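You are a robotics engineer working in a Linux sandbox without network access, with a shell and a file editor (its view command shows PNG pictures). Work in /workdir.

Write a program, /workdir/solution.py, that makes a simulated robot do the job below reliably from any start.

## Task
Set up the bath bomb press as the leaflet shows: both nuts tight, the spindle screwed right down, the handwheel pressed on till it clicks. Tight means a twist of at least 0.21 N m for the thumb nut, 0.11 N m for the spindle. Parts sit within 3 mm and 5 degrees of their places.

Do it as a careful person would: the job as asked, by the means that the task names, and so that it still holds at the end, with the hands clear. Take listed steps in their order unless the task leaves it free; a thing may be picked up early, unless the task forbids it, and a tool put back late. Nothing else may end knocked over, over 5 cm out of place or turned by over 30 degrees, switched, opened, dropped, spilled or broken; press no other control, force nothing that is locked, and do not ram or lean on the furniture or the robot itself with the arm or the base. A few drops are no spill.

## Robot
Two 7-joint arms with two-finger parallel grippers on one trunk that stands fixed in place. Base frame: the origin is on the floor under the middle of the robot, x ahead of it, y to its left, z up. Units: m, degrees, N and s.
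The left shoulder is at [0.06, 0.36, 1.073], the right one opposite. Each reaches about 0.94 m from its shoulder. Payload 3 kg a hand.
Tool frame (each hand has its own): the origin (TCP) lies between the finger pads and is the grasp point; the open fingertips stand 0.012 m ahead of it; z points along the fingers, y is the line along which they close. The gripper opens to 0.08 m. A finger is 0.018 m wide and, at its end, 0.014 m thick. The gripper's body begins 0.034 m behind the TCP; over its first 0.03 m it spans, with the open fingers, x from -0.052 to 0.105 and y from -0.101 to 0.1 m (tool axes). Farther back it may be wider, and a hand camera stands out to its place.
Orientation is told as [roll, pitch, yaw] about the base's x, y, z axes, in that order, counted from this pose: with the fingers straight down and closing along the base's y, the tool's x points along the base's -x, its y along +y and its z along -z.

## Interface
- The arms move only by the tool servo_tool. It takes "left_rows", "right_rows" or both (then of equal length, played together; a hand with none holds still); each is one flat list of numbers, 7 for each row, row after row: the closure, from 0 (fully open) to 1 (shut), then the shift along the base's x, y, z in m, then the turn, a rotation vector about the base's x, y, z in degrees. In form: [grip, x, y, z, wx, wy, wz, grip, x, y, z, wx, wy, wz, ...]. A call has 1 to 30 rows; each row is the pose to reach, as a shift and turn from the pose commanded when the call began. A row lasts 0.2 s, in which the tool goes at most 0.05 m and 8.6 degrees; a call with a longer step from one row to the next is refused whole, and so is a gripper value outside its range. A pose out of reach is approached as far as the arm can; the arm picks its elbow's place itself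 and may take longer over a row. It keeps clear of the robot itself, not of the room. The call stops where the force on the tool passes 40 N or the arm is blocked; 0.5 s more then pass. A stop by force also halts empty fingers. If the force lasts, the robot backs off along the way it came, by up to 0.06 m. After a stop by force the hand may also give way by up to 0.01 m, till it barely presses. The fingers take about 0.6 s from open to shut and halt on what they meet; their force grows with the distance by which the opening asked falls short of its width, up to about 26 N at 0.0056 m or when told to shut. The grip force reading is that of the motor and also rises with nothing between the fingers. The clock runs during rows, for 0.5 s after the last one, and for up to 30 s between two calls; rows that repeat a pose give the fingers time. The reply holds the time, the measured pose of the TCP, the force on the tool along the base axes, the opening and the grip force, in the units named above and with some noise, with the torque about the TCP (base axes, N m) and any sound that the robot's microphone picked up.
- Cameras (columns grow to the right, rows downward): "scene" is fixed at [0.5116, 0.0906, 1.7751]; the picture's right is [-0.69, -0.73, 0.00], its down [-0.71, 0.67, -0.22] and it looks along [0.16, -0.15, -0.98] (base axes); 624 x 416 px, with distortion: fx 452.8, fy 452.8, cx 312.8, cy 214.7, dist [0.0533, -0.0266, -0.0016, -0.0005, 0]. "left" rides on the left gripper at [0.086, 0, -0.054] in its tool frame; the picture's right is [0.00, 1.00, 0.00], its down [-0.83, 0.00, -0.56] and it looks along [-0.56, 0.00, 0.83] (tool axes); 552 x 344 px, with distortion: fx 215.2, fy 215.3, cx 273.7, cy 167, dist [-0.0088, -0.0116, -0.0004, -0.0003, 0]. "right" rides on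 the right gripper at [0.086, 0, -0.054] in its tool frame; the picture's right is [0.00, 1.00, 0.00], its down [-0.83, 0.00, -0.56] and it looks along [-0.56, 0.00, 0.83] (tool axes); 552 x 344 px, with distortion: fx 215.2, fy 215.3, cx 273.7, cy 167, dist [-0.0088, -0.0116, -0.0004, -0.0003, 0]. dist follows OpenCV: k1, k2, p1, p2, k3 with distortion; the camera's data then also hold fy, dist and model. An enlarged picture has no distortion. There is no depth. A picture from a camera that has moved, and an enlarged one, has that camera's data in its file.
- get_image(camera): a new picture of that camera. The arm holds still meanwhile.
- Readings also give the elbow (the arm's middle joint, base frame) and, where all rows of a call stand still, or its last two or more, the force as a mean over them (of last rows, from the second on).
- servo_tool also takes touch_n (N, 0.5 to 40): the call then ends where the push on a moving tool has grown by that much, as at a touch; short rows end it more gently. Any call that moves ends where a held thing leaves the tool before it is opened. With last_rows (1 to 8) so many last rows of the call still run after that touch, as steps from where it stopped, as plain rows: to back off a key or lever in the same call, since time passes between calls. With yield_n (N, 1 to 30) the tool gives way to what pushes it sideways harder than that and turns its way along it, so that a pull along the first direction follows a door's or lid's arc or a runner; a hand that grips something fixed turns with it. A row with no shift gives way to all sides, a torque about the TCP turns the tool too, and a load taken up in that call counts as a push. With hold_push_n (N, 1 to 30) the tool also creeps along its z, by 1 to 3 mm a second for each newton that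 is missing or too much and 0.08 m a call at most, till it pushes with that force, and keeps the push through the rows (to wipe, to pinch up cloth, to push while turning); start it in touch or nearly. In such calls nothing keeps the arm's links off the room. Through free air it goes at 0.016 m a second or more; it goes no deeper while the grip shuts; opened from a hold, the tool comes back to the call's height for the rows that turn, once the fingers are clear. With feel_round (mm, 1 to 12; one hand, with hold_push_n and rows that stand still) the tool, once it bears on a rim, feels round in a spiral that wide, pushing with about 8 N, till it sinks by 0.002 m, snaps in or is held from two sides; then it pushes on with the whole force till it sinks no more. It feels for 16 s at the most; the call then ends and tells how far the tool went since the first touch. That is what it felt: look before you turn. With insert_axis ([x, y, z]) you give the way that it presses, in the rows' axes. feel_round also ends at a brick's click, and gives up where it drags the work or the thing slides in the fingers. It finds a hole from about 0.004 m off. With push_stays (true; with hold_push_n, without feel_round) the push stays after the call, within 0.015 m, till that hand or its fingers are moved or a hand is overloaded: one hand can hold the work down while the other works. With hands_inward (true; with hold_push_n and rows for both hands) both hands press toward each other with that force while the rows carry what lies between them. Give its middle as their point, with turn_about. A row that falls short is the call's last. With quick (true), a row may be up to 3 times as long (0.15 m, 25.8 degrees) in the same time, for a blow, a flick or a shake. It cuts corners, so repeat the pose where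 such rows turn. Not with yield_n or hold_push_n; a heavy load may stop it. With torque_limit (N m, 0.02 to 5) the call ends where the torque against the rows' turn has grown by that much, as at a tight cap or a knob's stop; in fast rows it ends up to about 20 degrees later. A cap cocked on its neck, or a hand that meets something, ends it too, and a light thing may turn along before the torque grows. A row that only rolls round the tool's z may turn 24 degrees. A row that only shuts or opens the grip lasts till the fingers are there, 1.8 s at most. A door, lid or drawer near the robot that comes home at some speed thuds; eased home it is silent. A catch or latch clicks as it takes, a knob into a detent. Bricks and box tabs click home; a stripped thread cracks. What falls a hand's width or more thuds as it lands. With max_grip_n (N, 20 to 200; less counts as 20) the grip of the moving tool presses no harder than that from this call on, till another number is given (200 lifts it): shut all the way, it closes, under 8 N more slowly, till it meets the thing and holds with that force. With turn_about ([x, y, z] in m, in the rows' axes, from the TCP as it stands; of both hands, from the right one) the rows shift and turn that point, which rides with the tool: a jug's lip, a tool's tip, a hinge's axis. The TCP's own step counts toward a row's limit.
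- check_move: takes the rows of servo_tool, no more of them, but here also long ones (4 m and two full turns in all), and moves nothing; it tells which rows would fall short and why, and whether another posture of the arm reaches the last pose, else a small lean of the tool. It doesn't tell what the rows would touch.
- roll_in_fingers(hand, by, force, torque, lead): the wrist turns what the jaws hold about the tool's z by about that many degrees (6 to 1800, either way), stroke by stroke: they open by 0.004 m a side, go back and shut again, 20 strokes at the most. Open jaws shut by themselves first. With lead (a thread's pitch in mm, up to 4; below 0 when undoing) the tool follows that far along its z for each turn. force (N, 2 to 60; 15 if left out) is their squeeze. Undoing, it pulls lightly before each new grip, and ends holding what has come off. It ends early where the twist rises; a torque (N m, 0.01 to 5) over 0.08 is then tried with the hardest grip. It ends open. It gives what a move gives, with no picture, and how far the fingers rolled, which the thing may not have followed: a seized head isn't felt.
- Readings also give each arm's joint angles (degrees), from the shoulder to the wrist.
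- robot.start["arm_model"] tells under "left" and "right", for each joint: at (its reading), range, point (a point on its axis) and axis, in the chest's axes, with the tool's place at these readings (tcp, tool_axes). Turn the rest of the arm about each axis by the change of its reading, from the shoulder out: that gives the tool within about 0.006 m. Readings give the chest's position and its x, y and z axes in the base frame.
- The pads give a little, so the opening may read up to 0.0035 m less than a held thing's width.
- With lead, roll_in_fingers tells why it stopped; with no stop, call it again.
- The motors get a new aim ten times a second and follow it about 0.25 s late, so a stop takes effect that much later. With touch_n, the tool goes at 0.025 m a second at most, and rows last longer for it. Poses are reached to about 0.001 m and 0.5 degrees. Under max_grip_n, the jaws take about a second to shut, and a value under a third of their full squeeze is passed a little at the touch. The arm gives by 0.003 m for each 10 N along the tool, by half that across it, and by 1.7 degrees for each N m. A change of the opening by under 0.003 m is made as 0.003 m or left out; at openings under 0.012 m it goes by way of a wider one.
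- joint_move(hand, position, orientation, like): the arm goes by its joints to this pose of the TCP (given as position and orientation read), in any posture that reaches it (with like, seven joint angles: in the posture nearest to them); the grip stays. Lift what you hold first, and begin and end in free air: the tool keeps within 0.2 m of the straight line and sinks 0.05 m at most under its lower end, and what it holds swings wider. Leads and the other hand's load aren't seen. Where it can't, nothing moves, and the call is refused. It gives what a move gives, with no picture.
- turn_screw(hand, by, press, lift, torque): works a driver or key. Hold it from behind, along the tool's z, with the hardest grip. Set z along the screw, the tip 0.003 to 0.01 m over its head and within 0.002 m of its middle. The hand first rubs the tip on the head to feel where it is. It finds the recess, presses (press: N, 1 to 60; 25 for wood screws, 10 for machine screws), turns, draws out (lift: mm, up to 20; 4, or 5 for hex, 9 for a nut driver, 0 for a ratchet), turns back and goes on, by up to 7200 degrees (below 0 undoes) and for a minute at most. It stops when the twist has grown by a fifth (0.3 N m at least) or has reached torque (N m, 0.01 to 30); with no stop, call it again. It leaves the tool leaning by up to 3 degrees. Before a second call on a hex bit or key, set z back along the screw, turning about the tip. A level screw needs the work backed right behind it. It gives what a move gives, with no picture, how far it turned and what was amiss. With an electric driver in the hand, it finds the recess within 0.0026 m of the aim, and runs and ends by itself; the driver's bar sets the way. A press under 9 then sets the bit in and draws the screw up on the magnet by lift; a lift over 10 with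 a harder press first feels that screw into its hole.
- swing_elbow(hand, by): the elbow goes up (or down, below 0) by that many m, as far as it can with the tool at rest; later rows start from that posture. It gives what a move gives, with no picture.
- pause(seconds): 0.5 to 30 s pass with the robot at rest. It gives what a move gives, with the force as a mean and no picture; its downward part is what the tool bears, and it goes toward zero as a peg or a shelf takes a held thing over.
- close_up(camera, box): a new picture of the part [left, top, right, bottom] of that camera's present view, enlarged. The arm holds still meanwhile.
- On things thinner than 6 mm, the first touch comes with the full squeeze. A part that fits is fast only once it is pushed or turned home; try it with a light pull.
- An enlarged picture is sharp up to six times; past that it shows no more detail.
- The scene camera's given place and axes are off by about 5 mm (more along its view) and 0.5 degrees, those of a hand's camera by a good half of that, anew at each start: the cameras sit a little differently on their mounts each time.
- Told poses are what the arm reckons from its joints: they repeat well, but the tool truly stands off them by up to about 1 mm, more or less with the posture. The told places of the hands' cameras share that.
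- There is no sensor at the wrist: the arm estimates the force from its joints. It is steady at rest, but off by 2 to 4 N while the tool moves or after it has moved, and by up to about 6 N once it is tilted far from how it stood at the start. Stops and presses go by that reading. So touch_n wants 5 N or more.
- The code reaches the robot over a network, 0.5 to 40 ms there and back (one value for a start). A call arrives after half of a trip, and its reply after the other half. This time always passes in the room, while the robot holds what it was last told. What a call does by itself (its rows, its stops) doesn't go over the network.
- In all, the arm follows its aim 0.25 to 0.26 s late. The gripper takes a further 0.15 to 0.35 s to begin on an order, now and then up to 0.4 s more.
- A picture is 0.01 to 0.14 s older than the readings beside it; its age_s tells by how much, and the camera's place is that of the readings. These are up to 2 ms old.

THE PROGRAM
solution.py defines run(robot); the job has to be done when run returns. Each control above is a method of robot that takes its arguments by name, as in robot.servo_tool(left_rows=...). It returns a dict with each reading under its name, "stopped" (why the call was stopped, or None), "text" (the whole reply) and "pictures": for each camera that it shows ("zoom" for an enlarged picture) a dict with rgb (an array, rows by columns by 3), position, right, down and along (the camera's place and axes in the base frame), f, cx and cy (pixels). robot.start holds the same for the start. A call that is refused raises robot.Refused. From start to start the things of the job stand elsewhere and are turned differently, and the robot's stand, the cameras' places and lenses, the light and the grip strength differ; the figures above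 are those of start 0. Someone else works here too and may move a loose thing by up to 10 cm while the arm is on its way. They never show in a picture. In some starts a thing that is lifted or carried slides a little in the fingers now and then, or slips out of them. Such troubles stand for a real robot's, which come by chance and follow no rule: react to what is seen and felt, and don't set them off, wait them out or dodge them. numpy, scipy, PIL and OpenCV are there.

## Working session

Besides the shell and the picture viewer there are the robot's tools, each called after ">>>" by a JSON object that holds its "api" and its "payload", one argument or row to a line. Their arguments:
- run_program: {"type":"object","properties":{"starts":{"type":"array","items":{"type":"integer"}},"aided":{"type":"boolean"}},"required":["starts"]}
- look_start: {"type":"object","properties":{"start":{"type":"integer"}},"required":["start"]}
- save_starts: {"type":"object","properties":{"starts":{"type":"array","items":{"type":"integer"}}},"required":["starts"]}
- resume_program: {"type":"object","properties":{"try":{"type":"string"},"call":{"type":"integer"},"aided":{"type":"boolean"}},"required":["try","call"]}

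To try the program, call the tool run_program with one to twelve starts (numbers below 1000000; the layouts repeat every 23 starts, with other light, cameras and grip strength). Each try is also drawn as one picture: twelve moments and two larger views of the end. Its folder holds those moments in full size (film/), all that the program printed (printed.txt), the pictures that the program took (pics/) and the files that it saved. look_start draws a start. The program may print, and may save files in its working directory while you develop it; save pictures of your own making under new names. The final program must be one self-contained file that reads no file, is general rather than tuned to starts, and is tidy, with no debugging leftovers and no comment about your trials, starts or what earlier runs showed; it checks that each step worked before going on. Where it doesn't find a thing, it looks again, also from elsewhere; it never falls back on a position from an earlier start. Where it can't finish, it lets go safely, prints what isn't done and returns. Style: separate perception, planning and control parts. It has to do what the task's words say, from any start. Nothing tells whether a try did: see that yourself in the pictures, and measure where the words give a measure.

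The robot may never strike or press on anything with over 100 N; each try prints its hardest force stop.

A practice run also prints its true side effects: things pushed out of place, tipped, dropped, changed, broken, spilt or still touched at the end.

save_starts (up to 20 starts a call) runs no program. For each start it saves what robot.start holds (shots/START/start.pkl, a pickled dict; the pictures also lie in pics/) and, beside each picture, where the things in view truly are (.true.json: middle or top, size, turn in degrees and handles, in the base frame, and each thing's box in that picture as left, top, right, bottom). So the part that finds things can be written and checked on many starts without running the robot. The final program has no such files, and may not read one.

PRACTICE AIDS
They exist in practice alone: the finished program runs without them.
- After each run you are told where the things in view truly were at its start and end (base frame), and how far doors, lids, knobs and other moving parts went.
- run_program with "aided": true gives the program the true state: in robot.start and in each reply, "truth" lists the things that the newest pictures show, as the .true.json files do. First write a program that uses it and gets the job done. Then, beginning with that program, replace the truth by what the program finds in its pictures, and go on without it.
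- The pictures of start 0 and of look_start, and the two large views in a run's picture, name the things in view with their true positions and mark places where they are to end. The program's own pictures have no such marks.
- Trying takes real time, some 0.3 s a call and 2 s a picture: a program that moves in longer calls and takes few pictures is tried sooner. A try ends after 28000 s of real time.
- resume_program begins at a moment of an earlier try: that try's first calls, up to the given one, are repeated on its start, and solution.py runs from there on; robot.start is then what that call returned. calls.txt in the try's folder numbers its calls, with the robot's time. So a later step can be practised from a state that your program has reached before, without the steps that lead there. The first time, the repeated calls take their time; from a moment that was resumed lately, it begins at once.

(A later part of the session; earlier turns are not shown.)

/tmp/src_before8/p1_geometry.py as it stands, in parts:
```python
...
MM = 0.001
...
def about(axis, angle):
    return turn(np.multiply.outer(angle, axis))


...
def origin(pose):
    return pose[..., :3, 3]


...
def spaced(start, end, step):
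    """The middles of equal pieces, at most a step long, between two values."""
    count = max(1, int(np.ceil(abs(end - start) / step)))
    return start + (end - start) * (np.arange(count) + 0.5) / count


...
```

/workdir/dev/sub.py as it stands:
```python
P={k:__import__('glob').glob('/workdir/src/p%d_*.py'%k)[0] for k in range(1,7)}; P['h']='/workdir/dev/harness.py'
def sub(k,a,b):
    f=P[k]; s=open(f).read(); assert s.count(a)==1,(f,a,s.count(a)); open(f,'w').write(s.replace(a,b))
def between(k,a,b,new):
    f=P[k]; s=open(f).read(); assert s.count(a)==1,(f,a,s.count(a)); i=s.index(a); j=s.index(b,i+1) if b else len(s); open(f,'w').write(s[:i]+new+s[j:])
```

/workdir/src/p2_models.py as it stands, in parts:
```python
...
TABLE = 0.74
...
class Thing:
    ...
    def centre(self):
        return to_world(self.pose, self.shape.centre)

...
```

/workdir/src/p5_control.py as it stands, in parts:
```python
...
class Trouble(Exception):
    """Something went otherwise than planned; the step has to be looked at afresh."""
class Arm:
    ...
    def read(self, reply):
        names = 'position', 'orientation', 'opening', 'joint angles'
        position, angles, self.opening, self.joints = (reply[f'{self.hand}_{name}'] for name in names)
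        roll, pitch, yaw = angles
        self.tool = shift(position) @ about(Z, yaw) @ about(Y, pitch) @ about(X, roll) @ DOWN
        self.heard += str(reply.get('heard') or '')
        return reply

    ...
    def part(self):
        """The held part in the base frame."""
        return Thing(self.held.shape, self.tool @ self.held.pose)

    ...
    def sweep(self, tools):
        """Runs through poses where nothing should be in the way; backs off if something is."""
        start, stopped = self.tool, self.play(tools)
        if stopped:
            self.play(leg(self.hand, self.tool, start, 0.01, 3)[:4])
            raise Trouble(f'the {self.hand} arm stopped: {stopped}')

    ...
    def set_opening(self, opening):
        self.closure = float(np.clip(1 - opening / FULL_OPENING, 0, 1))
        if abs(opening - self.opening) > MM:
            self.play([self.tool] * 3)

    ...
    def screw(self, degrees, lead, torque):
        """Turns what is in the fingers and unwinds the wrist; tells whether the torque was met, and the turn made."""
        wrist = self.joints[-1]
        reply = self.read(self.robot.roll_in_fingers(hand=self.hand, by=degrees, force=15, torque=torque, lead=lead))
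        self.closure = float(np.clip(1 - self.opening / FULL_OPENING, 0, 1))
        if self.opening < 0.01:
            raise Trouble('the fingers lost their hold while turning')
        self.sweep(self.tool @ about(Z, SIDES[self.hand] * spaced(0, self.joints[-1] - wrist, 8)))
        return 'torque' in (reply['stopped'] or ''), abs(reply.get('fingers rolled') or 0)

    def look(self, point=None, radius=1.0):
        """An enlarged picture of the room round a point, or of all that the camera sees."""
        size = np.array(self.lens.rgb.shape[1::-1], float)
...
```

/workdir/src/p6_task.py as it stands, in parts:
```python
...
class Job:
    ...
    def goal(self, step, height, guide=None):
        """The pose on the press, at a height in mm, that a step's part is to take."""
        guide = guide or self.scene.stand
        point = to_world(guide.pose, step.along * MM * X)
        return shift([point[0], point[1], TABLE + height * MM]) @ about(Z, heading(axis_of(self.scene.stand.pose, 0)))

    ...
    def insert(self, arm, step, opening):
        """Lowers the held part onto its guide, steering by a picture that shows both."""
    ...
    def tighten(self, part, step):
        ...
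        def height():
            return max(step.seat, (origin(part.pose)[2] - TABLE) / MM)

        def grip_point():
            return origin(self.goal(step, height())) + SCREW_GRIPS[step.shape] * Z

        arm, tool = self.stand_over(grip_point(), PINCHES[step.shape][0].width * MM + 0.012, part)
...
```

```bash
cd /workdir && python - <<'E'
import sys; sys.path.insert(0,'dev')
from sub import *
sub(6,"""            return origin(self.goal(step, height())) + SCREW_GRIPS[step.shape] * Z
""","""            return np.append(part.centre[:2], TABLE + height() * MM + SCREW_GRIPS[step.shape])
""")
sub(5,"""        reply = self.read(self.robot.roll_in_fingers(hand=self.hand, by=degrees, force=15, torque=torque, lead=lead))
        self.closure = float(np.clip(1 - self.opening / FULL_OPENING, 0, 1))
        if self.opening < 0.01:
            raise Trouble('the fingers lost their hold while turning')
        self.sweep(self.tool @ about(Z, SIDES[self.hand] * spaced(0, self.joints[-1] - wrist, 8)))
        return 'torque' in (reply['stopped'] or ''), abs(reply.get('fingers rolled') or 0)
""","""        reply = self.read(self.robot.roll_in_fingers(hand=self.hand, by=degrees, force=15, torque=torque, lead=lead))
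        stopped = reply['stopped'] or ''
        self.closure = float(np.clip(1 - self.opening / FULL_OPENING, 0, 1))
        if self.opening < 0.01 or 'force passed' in stopped:
            self.set_opening(opening)
            raise Trouble('the fingers lost their hold while turning')
        self.sweep(self.tool @ about(Z, SIDES[self.hand] * spaced(0, self.joints[-1] - wrist, 8)))
        return 'torque' in stopped, abs(reply.get('fingers rolled') or 0)
""")
sub(5,"        wrist = self.joints[-1]\n","        wrist, opening = self.joints[-1], self.opening\n")
E
grep -h "roll_in_fingers" runs/*/log.txt | sed 's/.*lead.: [0-9.]*} //' | sed 's/[0-9.]\+/N/g' | sort | uniq -c | sort -rn | head -20; cat src/p1_geometry.py src/p2_models.py
```

```text
    236 fingers rolled: N | strokes: N
    147 fingers rolled: N | strokes: N | stopped: the twist at the wrist rose to the torque asked for
      2 fingers rolled: N | strokes: N | stopped: the jaws are shut, and hold nothing
      1 stopped: force passed its limit at N N (the readings are from after the stop); cp is now the measured one | fingers rolled: N | strokes: N
      1 fingers rolled: N | strokes: N | stopped: the grip shut on nothing
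"""Assembles the bath bomb press.

The parts are found by fitting their edges to pictures from the hand cameras. Grasps
and paths are planned against a model of the hands, the arms and everything found.
Each step is checked by touch and by sight before the next one begins.
"""
import contextlib
import copy
import functools
from collections import namedtuple

import cv2
import numpy as np
from scipy.spatial.transform import Rotation

# ======================================================================================
# Geometry: metres and degrees; a pose is a 4 x 4 matrix, or a stack of them
# ======================================================================================

MM = 0.001
X, Y, Z = np.eye(3)


def length(vector):
    return np.linalg.norm(vector, axis=-1)


def unit(vector):
    return vector / (length(vector)[..., None] + 1e-12)


def dot(a, b):
    return (a * b).sum(-1)


def heading(vector):
    return np.degrees(np.arctan2(vector[..., 1], vector[..., 0]))


def toward(angle):
    """The level unit vector with this heading."""
    angle = np.radians(angle)
    return np.stack([np.cos(angle), np.sin(angle), np.zeros_like(angle)], -1)


def angle_between(a, b):
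    return np.degrees(np.arctan2(length(np.cross(a, b)), dot(a, b)))


def swing(a, b):
    """The shortest rotation vector that takes direction a to direction b."""
    return unit(np.cross(a, b)) * angle_between(a, b)[..., None]


def shift(vector):
    vector = np.asarray(vector, float)
    pose = np.tile(np.eye(4), vector.shape[:-1] + (1, 1))
    pose[..., :3, 3] = vector
    return pose


def turn(vector):
    vector = np.asarray(vector, float)
    matrices = Rotation.from_rotvec(vector.reshape(-1, 3), degrees=True).as_matrix()
    pose = shift(np.zeros_like(vector))
    pose[..., :3, :3] = matrices.reshape(vector.shape + (3,))
    return pose


def about(axis, angle):
    return turn(np.multiply.outer(angle, axis))


def turn_in_place(pose, vector, point=None):
    point = origin(pose) if point is None else point
    return shift(point) @ turn(vector) @ shift(-point) @ pose


def turn_between(start, end):
    """The rotation vector, in base axes, from one pose's attitude to another's."""
    return Rotation.from_matrix(end[..., :3, :3] @ start[:3, :3].T).as_rotvec(degrees=True)


def origin(pose):
    return pose[..., :3, 3]


def axis_of(pose, index=2):
    return pose[..., :3, index]


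def to_world(pose, points):
    if pose.ndim == 2:
        return points @ pose[:3, :3].T + pose[:3, 3]
    return points @ np.swapaxes(pose[..., :3, :3], -1, -2) + pose[..., None, :3, 3]


def to_local(pose, points):
    return (points - pose[:3, 3]) @ pose[:3, :3]


def relative(base, pose):
    return np.linalg.inv(base) @ pose


def spaced(start, end, step):
    """The middles of equal pieces, at most a step long, between two values."""
    count = max(1, int(np.ceil(abs(end - start) / step)))
    return start + (end - start) * (np.arange(count) + 0.5) / count


def grid(*values):
    return np.stack(np.meshgrid(*values, indexing='ij'), -1).reshape(-1, len(values))


class Round:
    """A cylinder or tube along z, given in millimetres."""

    def __init__(self, radius, low, high, bore=0, x=0):
        self.radius, self.low, self.high, self.bore = np.array([radius, low, high, bore]) * MM
        self.foot = x * MM * X
        self.corners = MM * grid((x - radius, x + radius), (-radius, radius), (low, high))

    def distance(self, points):
        out = length((points - self.foot)[..., :2])
        side = np.maximum(out - self.radius, self.bore - out if self.bore else -1)
        end = np.maximum(self.low - points[..., 2], points[..., 2] - self.high)
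        inside = np.minimum(np.maximum(side, end), 0)
        return np.hypot(np.maximum(side, 0), np.maximum(end, 0)) + inside

    def hides(self, points, eye, slack):
        start, ray = points - self.foot, eye - points + 1e-9

        def within(radius):
            a, b = dot(ray[:, :2], ray[:, :2]), dot(start[:, :2], ray[:, :2])
            root = np.sqrt(np.maximum(b * b - a * (dot(start[:, :2], start[:, :2]) - radius ** 2), 0))
            return (-b - root) / a, (-b + root) / a

        ends = (np.array([[self.low + slack], [self.high - slack]]) - start[:, 2]) / ray[:, 2]
        enter, leave = within(self.radius - slack)
        enter = np.maximum(np.maximum(enter, ends.min(0)), 0)
        leave = np.minimum(np.minimum(leave, ends.max(0)), 1)
        if not self.bore:
            return enter < leave
        into_bore, out_of_bore = within(self.bore + slack)
        return (enter < leave) & ((enter < into_bore) | (leave > out_of_bore))

    def skin(self, step):
        """Points on the outer surface, and their normals."""
        rings = [(self.radius, z, 0) for z in (self.low, *spaced(self.low, self.high, step), self.high)]
        for radius in spaced(self.bore, self.radius, step):
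            rings += [(radius, self.low, -1), (radius, self.high, 1)]
        points, normals = [], []
        for radius, z, face in rings:
            out = toward(spaced(0, 360, min(60, np.degrees(step / radius))))
            points.append(self.foot + radius * out + z * Z)
            normals.append(np.tile(face * Z, (len(out), 1)) if face else out)
        return np.vstack(points), np.vstack(normals)


class Block:
    """The solid between two level rectangles (x0, x1, y0, y1), given in millimetres."""

    def __init__(self, low, high, bottom, top=None):
        corners = MM * np.array([[(x0, y0, z), (x1, y0, z), (x1, y1, z), (x0, y1, z)]
                                 for z, (x0, x1, y0, y1) in ((low, bottom), (high, top or bottom))])
        sides = [[corners[0, k - 1], corners[0, k], corners[1, k], corners[1, k - 1]] for k in range(4)]
        self.corners = corners.reshape(-1, 3)
        self.faces = np.array(sides + [corners[0, ::-1], corners[1]])
        self.normals = unit(np.cross(self.faces[:, 2] - self.faces[:, 0], self.faces[:, 3] - self.faces[:, 1]))
        self.levels = dot(self.normals, self.faces[:, 0])

    def distance(self, points):
        return (points @ self.normals.T - self.levels).max(-1)

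    def hides(self, points, eye, slack):
        rate = (eye - points) @ self.normals.T + 1e-12
        crossing = (self.levels - slack - points @ self.normals.T) / rate
        enter = np.where(rate < 0, crossing, 0).max(1)
        return np.maximum(enter, 0) < np.minimum(np.where(rate > 0, crossing, 1).min(1), 1)

    def skin(self, step):
        points, normals = [], []
        for (a, b, c, d), normal in zip(self.faces, self.normals):
            counts = 1 + np.ceil(np.array([length(b - a), length(d - a)]) / step).astype(int)
            u, v = grid(*(np.linspace(0, 1, count) for count in counts)).T[..., None]
            points.append((a + u * (b - a)) * (1 - v) + (d + u * (c - d)) * v)
            normals.append(np.tile(normal, (len(u), 1)))
        return np.vstack(points), np.vstack(normals)


# ======================================================================================
# Models: solids and edges of the parts, in millimetres from the middle of their base
# ======================================================================================

TABLE = 0.74
WORK_AREA, BACK_AREA = (0.50, 1.02, -0.75, 0.75), (0.90, 1.25, -0.45, 0.45)
NEAREST_WALL = -0.5


def circle(radius, z, face=1, wall=1, x=0, lobes=(0, 0), step=2.5):
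    """An edge as points, tangents and the normals of the two faces that meet there."""
    angle = spaced(0, 360, min(30, np.degrees(step / radius)))
    out, along = toward(angle), toward(angle + 90)
    count, depth = lobes
    phase = np.radians(count * angle)[:, None]
    tangents = unit(radius * along - depth * count * np.sin(phase) * out)
    points = x * X + (radius + depth * np.cos(phase)) * out + z * Z
    return np.stack([points * MM, tangents, np.tile(face * Z, (len(out), 1)), wall * np.cross(tangents, Z)], 1)


def line(start, end, first, second, step):
    start, end = np.array(start, float), np.array(end, float)
    along = unit(end - start)
    return np.array([[(start + s * along) * MM, along, first, second] for s in spaced(0, length(end - start), step)])


def rectangle(half_x, half_y, z, face=1, x=0, step=5):
    corners = np.array([(-1, -1, 1), (1, -1, 1), (1, 1, 1), (-1, 1, 1)]) * (half_x, half_y, z) + x * X
    return np.vstack([line(corners[k - 1], corners[k], face * Z, np.cross(unit(corners[k] - corners[k - 1]), Z), step)
                      for k in range(4)])


def flank(radius, low, high, x=0, step=2.5):
    """The outline of a cylinder's side, as rows of a point on the axis and the radius."""
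    return MM * np.array([(x, 0, z, radius) for z in spaced(low, high, step)])


class Shape:
    """What a kind of thing looks like and how much room it takes.

    tilts: the leans at which it may be found, the usual one first; None for things that always lie flat.
    period: the turn about z after which it looks the same; 0 for round things.
    dull: only its outline shows, not its creases.
    grain: ridges that help to spot it, though their exact places aren't known.
    """

    def __init__(self, name, solids, edges=(), flanks=(), colour=None, tilts=None, period=0, dull=False, grain=()):
        self.name, self.solids, self.colour = name, solids, colour
        self.tilts, self.period, self.dull = tilts, period, dull
        self.edges = np.vstack([np.zeros((0, 4, 3)), *edges])
        self.flanks = np.vstack([np.zeros((0, 4)), *flanks])
        every = max(1, (len(self.edges) + 2 * len(self.flanks)) // 80)
        self.rough = np.vstack([self.edges[::every], *grain]), self.flanks[::every]
        corners = np.vstack([solid.skin(0.05)[0] for solid in solids])
        self.centre = (corners.min(0) + corners.max(0)) / 2
        self.radius = length(corners - self.centre).max()
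        self.skin = np.vstack([solid.skin(max(6 * MM, self.radius / 10))[0] for solid in solids])
        self.body = solids[0].skin(self.radius / 3)

    def distance(self, points):
        return np.min([solid.distance(points) for solid in self.solids], 0)

    def outline(self, eyes, rough=False):
        """For each eye: the edge points, their tangents, and which of them face it."""
        edges, flanks = self.rough if rough else (self.edges, self.flanks)
        points, tangents, first, second = np.moveaxis(edges, 1, 0)
        facing = [eyes @ normals.T > dot(normals, points) for normals in (first, second)]
        facing = facing[0] ^ facing[1] if self.dull else facing[0] | facing[1]
        middles, radii = flanks[:, :3], flanks[:, 3:]
        level = (eyes[:, None] - middles) * (1, 1, 0)
        cosine = np.minimum(radii / (length(level)[..., None] + 1e-9), 1)
        near = middles + radii * cosine * unit(level)
        aside = radii * np.sqrt(1 - cosine ** 2) * np.cross(Z, unit(level))
        points = np.concatenate([np.broadcast_to(points, (len(eyes), *points.shape)), near + aside, near - aside], 1)
        tangents = np.vstack([tangents, np.tile(Z, (2 * len(middles), 1))])
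        return points, tangents, np.hstack([facing, np.ones((len(eyes), 2 * len(middles)), bool)])


class Thing:
    """A shape at a pose."""

    def __init__(self, shape, pose):
        self.shape, self.pose = shape, pose

    @property
    def centre(self):
        return to_world(self.pose, self.shape.centre)

    def distance(self, points):
        return self.shape.distance(to_local(self.pose, points))

    def hides(self, points, eye):
        points, eye = to_local(self.pose, points), to_local(self.pose, eye)
        ray = unit(eye - points)
        close = length(np.cross(self.shape.centre - points, ray)) < self.shape.radius
        hidden = np.zeros(len(points), bool)
        if close.any():
            hidden[close] = np.any([solid.hides(points[close], eye, 0.5 * MM) for solid in self.shape.solids], 0)
        return hidden


POSTS = (-72, 72)
STAND = Shape(
    'stand',
    [Block(0, 12.3, (-100, 100, -55, 55)), Round(31.5, 12.3, 19.4, bore=26),
     *(Round(7, 12.3, 135, x=x) for x in POSTS), *(Round(4, 135, 164.5, x=x) for x in POSTS)],
    [rectangle(100, 55, 12.3), circle(31.5, 19.3), circle(26, 19.3, wall=-1),
     *(circle(radius, z, x=x, step=2) for x in POSTS for radius, z in ((7, 135), (3, 165)))],
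    [*(flank(7, 45, 135, x, step=4) for x in POSTS), *(flank(4, 136, 163, x, step=2) for x in POSTS)],
    colour='teal', period=180)
CUP = Shape(
    'cup', [Round(25.5, 0, 31, bore=23), Round(23, 0, 5)],
    [circle(25.5, 0, face=-1), circle(25.3, 31.3), circle(23, 32, wall=-1)], [flank(25.5, 1, 30)],
    colour='pink', tilts=(0, 20, 70, 90, 110, 160, 180))
SLEEVE = Shape(
    'sleeve', [Round(29.5, 0, 57, bore=26)],
    [circle(29.5, 0, face=-1), circle(29.4, 57.5), circle(26, 56.7, wall=-1)], [flank(29.5, 1, 56, step=4)],
    tilts=(0, 18, 75, 90))
PLUNGER = Shape(
    'plunger', [Round(25.5, 0, 31.5), Round(11, 31.5, 72.5)],
    [circle(25.5, 0, face=-1), circle(25.5, 31.5), circle(10.4, 73, step=2)], [flank(25.5, 1, 30), flank(11, 33, 71)],
    colour='purple', tilts=(0, 18, 70, 90, 110))
CROSSBAR = Shape(
    'crossbar', [Block(0, 12, (-87, 87, -15, 15)), Round(11.8, 12, 16.4, bore=6.2)],
    [rectangle(87, 15, 12), rectangle(87, 15, 0, face=-1), circle(11.8, 16.2, step=2),
     circle(6.2, 16.8, wall=-1, step=2), *(circle(4.5, 12, wall=-1, x=x, step=2) for x in POSTS)],
    colour='teal', tilts=(0,), period=180)
NUT = Shape(
    'thumb nut', [Round(14.6, 5.5, 15, bore=4.2), Round(8.5, 0, 5.5, bore=4.2)],
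    [circle(14.6, 15), circle(14.6, 5.5, face=-1), circle(4.3, 15, wall=-1, step=1.5), circle(8.5, 0, face=-1)],
    [flank(14.6, 6, 14.5)], colour='brass', tilts=(0, 25, 55, 90, 125, 155, 180))
SPINDLE = Shape(
    'spindle', [Round(13.8, 36, 52), Round(5.7, 0.5, 36), Round(5, 52, 63.5)],
    [circle(13.8, 36, face=-1), circle(13.8, 52), circle(4.4, 64), circle(4.4, 0, face=-1)],
    [flank(5.5, 1, 35, step=2), flank(13.8, 36, 52, step=2), flank(5, 52, 63, step=2)], tilts=(90, 60, 75, 105),
    grain=[*(line(13.8 * out + 39 * Z, 13.8 * out + 49 * Z, out, out, 5) for out in toward(np.arange(0, 360, 30))),
           *(circle(5, z, face=0)[::2] for z in range(4, 34, 4))])
WHEEL = Shape(
    'handwheel', [Round(25.5, 14.5, 25.3), Round(11.5, 0, 14.5)],
    [circle(25.5, 25.3, lobes=(8, 1.3)), circle(25.5, 14.5, face=-1, lobes=(8, 1.3)), circle(11.5, 0, face=-1),
     circle(5.6, 0, face=-1, wall=0, step=1.2)],
    [flank(26, 15, 25), flank(11.5, 0, 14)], colour='black', tilts=(0, 20, 45, 90, 160, 180), period=45, dull=True)
BOARD = Shape(
    'board', [Block(0, 10, (-115, 115, -120, 120))], [rectangle(115, 120, 9.5, step=8)], colour='wood', period=180)
RAILS = Shape('rails', [Block(10, 20, (x - 4, x + 4, -26, 26)) for x in (-45, 45)])
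RAIL_HEIGHT = 0.010
HOLDER = Shape('holder', [Round(13.5, 10, 50)], [circle(13.5, 50), circle(6.5, 50, wall=-1)], colour='wood')
HOLDER_ON_BOARD = shift([-0.055, 0.080, 0])
PLATES = (BOARD.solids[0], STAND.solids[0])
LEAFLET = Shape(
    'leaflet', [Block(0, 265, (-210, 210, -96, 96), (-210, 210, -2, 2))],
    [line((-210, -96, 2), (210, -96, 2), Z, -Y, 10),
     *(line((x, -96, 2), (x, -30, 184), Z, -Y, 10) for x in (-210, 210))], period=360)
TABLE_EDGE = Shape('table edge', [Block(-30, 0, (0, 30, -500, 500))], [line((0, -500, 0), (0, 500, 0), Z, -X, 12)])
WALL = Shape('wall', [Block(0, 800, (-900, 700, -100, 0))], [line((30, 0, 0), (650, 0, 0), Z, Y, 12)])

FINGER = Shape('finger', [Block(-8, 12.5, (-9, 9, 0, 15), (-9, 9, 0, 14)),
                          Block(-34, -8, (-10.5, 10.5, 11, 27), (-9, 9, 0, 15))])
PALM = Shape('palm', [Block(-100, -34, (-32, 32, -101, 101), (-20, 20, -101, 101)),
                      Block(-78, -34, (66, 106, -20, 20)), Block(-112, -78, (20, 70, -15, 15), (55, 100, -15, 15)),
                      Block(-82, -38, (-52, -25, -16, 16)), Round(46, -160, -100),
                      Block(-150, -115, (-25, 25, 40, 85))])
LINK = Shape('link', [Round(65, -65, 65)])


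def fingers(tool, opening):
    return [Thing(FINGER, tool @ about(Z, side) @ shift(opening / 2 * Y)) for side in (0, 180)]
```

```bash
cd /workdir && sed -n 300,600p src/p3_perception.py
```

```text
def attitudes(shape, tilts, step):
    """The ways a shape may rest at these tilts."""
    fine = np.degrees(2 * step / shape.radius)
    rests = []
    for tilt in tilts:
        ways = spaced(0, 360, fine / max(1e-3, np.sin(np.radians(tilt))))
        spins = spaced(0, shape.period, fine)
        rests += [about(Z, way) @ about(Y, tilt) @ about(Z, spin) for way in ways for spin in spins]
    rests = grounded(shape, np.array(rests))
    if shape is LEAFLET:
        return rests[axis_of(rests, 1)[:, 0] > 0.8]
    return np.concatenate([rests, shift(RAIL_HEIGHT * Z) @ rests]) if shape is CROSSBAR else rests


def floor_under(points, things):
    """The height of the table, board or stand under these points."""
    floor = np.full(points.shape[:-1], TABLE)
    for thing in things:
        plate = thing.shape.solids[0]
        if plate in PLATES:
            over = plate.distance(to_local(thing.pose, points) * (1, 1, 0) + 5 * MM * Z) < 0
            floor[over] = TABLE + plate.levels[-1]
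    return floor


def perches(things, area, step):
    """Points on the upper faces of these things, within an area."""
    points = [to_world(thing.pose, skin[normals[:, 2] > 0.9]) for thing in things
              for skin, normals in (solid.skin(step) for solid in thing.shape.solids if solid not in PLATES)]
    points = np.vstack([np.zeros((0, 3)), *points])
    return points[((points[:, :2] > area[::2]) & (points[:, :2] < area[1::2])).all(1)]


def likely_spots(shape, views, area, known, step, press):
    """Free places on the table, the boards or the press where the views show something of the shape's kind."""
    spots = grid(np.arange(area[0], area[1], step), np.arange(area[2], area[3], step), [TABLE])
    if shape.tilts is None:
        if shape.colour is None:
            return spots
        middles = spots + 0.01 * Z
    else:
        spots[:, 2] = floor_under(spots, known)
        spots = np.vstack([spots, perches(press, area, step)])
        middles = spots + (0.014 if shape is SPINDLE else 1.4 * shape.centre[2]) * Z
    total = count = 0
    for view in views:
        blur = min(shape.radius / 4, 0.01) * view.scale(middles.mean(0))
        cue = cv2.GaussianBlur(view.colour_map(shape.colour), (0, 0), blur)
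        values, inside = sample(cue, view.project(middles)[0])
        total, count = total + values[:, 0], count + inside
    cue = total / np.maximum(count, min(2, len(views)))
    for thing in known:
        if shape.tilts is None:
            cue[thing.distance(spots + 5 * MM * Z) < 0.04] = 0
        elif thing.shape not in (BOARD, STAND):
            cue[thing.distance(spots + 0.012 * Z) < 3 * MM] = 0
    best = np.argsort(-cue)[:2500 if press else 1500]
    least = 0.5 if shape is SPINDLE and not press else 0.25
    return spots[best[cue[best] > least * cue.max()]] if cue.max() > 0.1 else spots[:0]


def overlap(shape, poses, things):
    """By how much a shape at each of these poses sinks deeper into the things than the models are rough."""
    points = to_world(poses, shape.skin[::1 + len(shape.skin) // 100])
    return np.max([np.zeros(len(poses)), *(-2 * MM - thing.distance(points).min(1) for thing in things)], 0)


def distinct(shape, poses, scores, count):
    """The best poses that differ from each other."""
    centres, chosen = to_world(poses, shape.centre[None])[:, 0], []
    scores = scores.copy()
    while len(chosen) < count and scores.max() > -9:
        best = scores.argmax()
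        chosen.append(poses[best])
        alike = angle_between(axis_of(poses), axis_of(poses[best])) < 35
        if shape.period >= 180:
            alike &= np.abs(axis_of(poses, 0) @ axis_of(poses[best], 0)) > 0.9
        scores[alike & (length(centres - centres[best]) < 0.3 * shape.radius)] = -9
    return np.array(chosen)


def climb(shape, poses, views, step):
    """Improves each pose by trying small changes of it, ever finer."""
    random = np.random.default_rng(0)
    free = np.array([1, 1, 0.8, 0.25, 0.25, 1] if shape.tilts else [1, 1, 0, 0, 0, 1])
    for size in step * np.array([1, 0.8, 0.6, 0.45, 0.3]):
        sizes = np.repeat([size, np.degrees(size / shape.radius)], 3)
        twists = random.normal(size=(len(poses), 50, 6)) * free * 0.7 * sizes
        twists[:, 0] = 0
        centres = to_world(poses, shape.centre[None])
        trials = shift(twists[..., :3] + centres) @ turn(twists[..., 3:]) @ shift(-centres) @ poses[:, None]
        scores = agreement(shape, trials.reshape(-1, 4, 4), views, 0.7 * size).reshape(len(poses), -1)
        poses = trials[np.arange(len(poses)), scores.argmax(1)]
    return poses, scores.max(1)


def merit(thing, found, views):
    """Favours the pose that explains the most. Ridges fit many poses, so there the area covered counts."""
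    value = (found.edges * min(1, 0.5 + found.colour) - 0.4) * np.sqrt(found.count)
    if thing.shape is SPINDLE:
        for view in views:
            scale = view.scale(thing.centre) * MM
            covered = view.heeded - view.without([thing]).heeded
            value += (covered * (view.colour_map(None) - 0.2)).sum() / scale ** 2 / 60
    return value


def convincing(found, least=SURE):
    return found.edges > least and found.colour > 0.3 and found.count >= 20


def doubtful(found):
    return found.edges < 0.42 and found.count >= 20


def absent(found):
    return found.edges < 0.25 and found.count >= 20


def unrest(thing, known):
    """How far a part floats over, or sinks into, whatever it could rest on."""
    points = to_world(thing.pose, thing.shape.skin)
    return abs(min([points[:, 2].min() - TABLE, *(other.distance(points).min() for other in known)]))


def best_fit(shape, poses, views, known, step, spread, axes=np.eye(4), resting=False, least=SURE):
    """The best fitting thing that grows out of these poses; None if none convinces."""
    reaches = np.array([0.6, 0.4, 0.3, 0.2, 0.15, 0.12]) * step / MM

    def grown(pose):
        thing = Thing(shape, pose)
        refine([thing], views, known, spread, reaches, axes)
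        found = match(thing, views, known, step / MM / 6)
        doubt = 0.5 * max(0, unrest(thing, known) / MM - 3) if resting else 0
        return merit(thing, found, views) - doubt, thing, found

    _, thing, found = best = max(map(grown, poses), key=lambda fit: fit[0])
    if resting and shape in (NUT, WHEEL):
        disc = shape.solids[0]
        flipped = thing.pose @ shift((disc.low + disc.high) * Z) @ about(X, 180)
        _, thing, found = max(best, grown(flipped), key=lambda fit: fit[0])
    if spread is not HELD:
        views = [view.detached() for view in views]
        refine([thing], views, known, spread, reaches[1:], cameras=[view.camera for view in views], play=ARM_PLAY)
        found = match(thing, views, known, step / MM / 6)
    return thing if convincing(found, least) else None


def likely_poses(shape, tilts, spots, views, step, press):
    """The few poses, at these spots and about these tilts, that best agree with the views."""
    seeds = (shift(spots)[:, None] @ attitudes(shape, tilts, step)).reshape(-1, 4, 4)
    scores = agreement(shape, seeds, views, 0.8 * step)
    if press:
        best = np.argsort(-scores)[:3000]
        seeds, scores = seeds[best], scores[best] - 20 * overlap(shape, seeds[best], press)
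    seeds, scores = climb(shape, distinct(shape, seeds, scores, 14), views, step)
    return list(distinct(shape, seeds, scores - 20 * overlap(shape, seeds, press), 5))


def find(shape, views, known, area=WORK_AREA, guess=None, press=(), hints=False):
    """Searches an area of the table for a thing of this shape; None if there is none.

    Where the press's parts are given, the search covers them too, as after a fall.
    With hints, a weak match is returned as well.
    """
    if not views:
        return None
    step = float(np.clip(shape.radius / 12, 5 * MM, 15 * MM))
    outlined = [thing for thing in press if thing.shape is not shape]
    views = [view.without(known, 'teal' if shape.colour is None and shape.tilts and not press else None, outlined)
             for view in views]
    spots = likely_spots(shape, views, area, known, step, press)
    poses = [] if guess is None else [guess]
    # The spindle's ridges also fit wrong leans, which must not crowd out the usual one.
    for tilts in (shape.tilts[:1], shape.tilts[1:]) if shape is SPINDLE else [shape.tilts or (0,)]:
        poses += likely_poses(shape, tilts, spots, views, step, press) if len(spots) else []
    spread = LOOSE if shape.tilts else FLAT
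    least = (COLOURED_HINT if shape.colour else STEEL_HINT) if hints else SURE
    found = poses and best_fit(shape, poses, views, known, step, spread, resting=bool(shape.tilts), least=least)
    return found if found and overlap(shape, found.pose[None], press)[0] < 2 * MM else None


def refit(thing, views, known, spread, scatter=3 * MM, turns=(0,)):
    """Measures a thing that is close to where it was; tells whether it was there."""
    others = [other for other in known if other is not thing]
    offsets = scatter * np.array([(0, 0, 0), X, -X, Y, -Y])
    poses = [shift(offset) @ thing.pose @ about(Z, angle) for angle in turns for offset in offsets]
    found = best_fit(thing.shape, poses, views, others, max(5 * MM, scatter), spread)
    if found:
        thing.pose = found.pose
    return bool(found)


def steadied(view, landmarks, others):
    """A copy of a view whose camera is placed by the landmarks in it."""
    view = view.detached()
    refine(landmarks, [view], others, FIXED, (3, 2, 1.5, 1, 0.7), cameras=[view.camera])
    return view


def gauge(held, views, known):
    """The held part's pose in the frame of the first view's tool, after any slide; None if it isn't seen."""
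    views, tool, shape = [view.without([]) for view in views], views[0].tool, held.shape
    x, z, pitch, skew = grid(*[np.arange(-12, 13, 3) * MM] * 2, np.arange(-30, 31, 7.5),
                             np.arange(-24, 25, 12) if shape is SPINDLE else [0]).T
    slides = tool @ shift(np.outer(x, X) + np.outer(z, Z)) @ about(Z, skew) @ about(Y, pitch) @ held.pose
    poses = [tool @ held.pose, *distinct(shape, slides, agreement(shape, slides, views, 2 * MM), 3)]
    found = best_fit(shape, poses, views, known, 5 * MM, HELD, tool)
    return found and relative(tool, found.pose)


def find_fixtures(boards, views):
    """The holder and the rails that one of the boards carries."""
    frames = np.array([board.pose @ about(Z, half) for board in boards for half in (0, 180)])
    frame = frames[agreement(HOLDER, frames @ HOLDER_ON_BOARD, views, 3 * MM).argmax()]
    holder = Thing(HOLDER, frame @ HOLDER_ON_BOARD)
    return [holder, Thing(RAILS, frame)] if refit(holder, views, [], FLAT) else []


def find_table_edge(views, limit):
    """The table's near edge, with the x axis of its pose pointing across the table."""
    x, yaw = grid(np.arange(limit - 0.25, limit, 0.005), np.arange(-15, 15.1, 0.5)).T
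    poses = shift(np.outer(x, X) + TABLE * Z) @ about(Z, yaw)
    return Thing(TABLE_EDGE, poses[agreement(TABLE_EDGE, poses, views, 4 * MM).argmax()])


def find_wall(views, edge):
    """The wall that the table's right end stands against; of likely lines, the nearest."""
    poses = edge.pose @ shift(np.outer(np.arange(NEAREST_WALL, -0.9, -0.004), Y))
    scores = agreement(WALL, poses, views, 4 * MM)
    return Thing(WALL, poses[np.argmax(scores >= 0.7 * scores.max())])


def around(point, half):
    return point[0] - half, point[0] + half, point[1] - half, point[1] + half


class Scene:
    """Everything found so far, apart from what a hand holds."""

    def __init__(self):
        self.things, self.fitted = [], []
        self.stand = self.edge = None

    def add(self, thing):
        if thing:
            self.things.append(thing)
        return thing

    def forget(self, thing):
        self.things, self.fitted = self.others(thing), [part for part in self.fitted if part is not thing]

    @property
    def press(self):
        return [self.stand, *self.fitted]

    def others(self, thing):
        return [other for other in self.things if other is not thing]

    def table_around(self, point, half):
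        """An area round a point that ends at the table's edge."""
        near, *rest = around(point, half)
        return max(near, origin(self.edge.pose)[0]) if self.edge else near, *rest

    def loose(self, shape):
        return [thing for thing in self.things if thing.shape is shape and thing not in self.fitted]

    def riders(self, plate):
        """The things that rest on a board or on the stand."""
        return [thing for thing in self.others(plate)
                if thing.shape.solids[0] not in PLATES and floor_under(thing.centre[None], [plate])[0] > TABLE]

    def carry(self, things, change):
        for thing in things:
            thing.pose = change @ thing.pose
```

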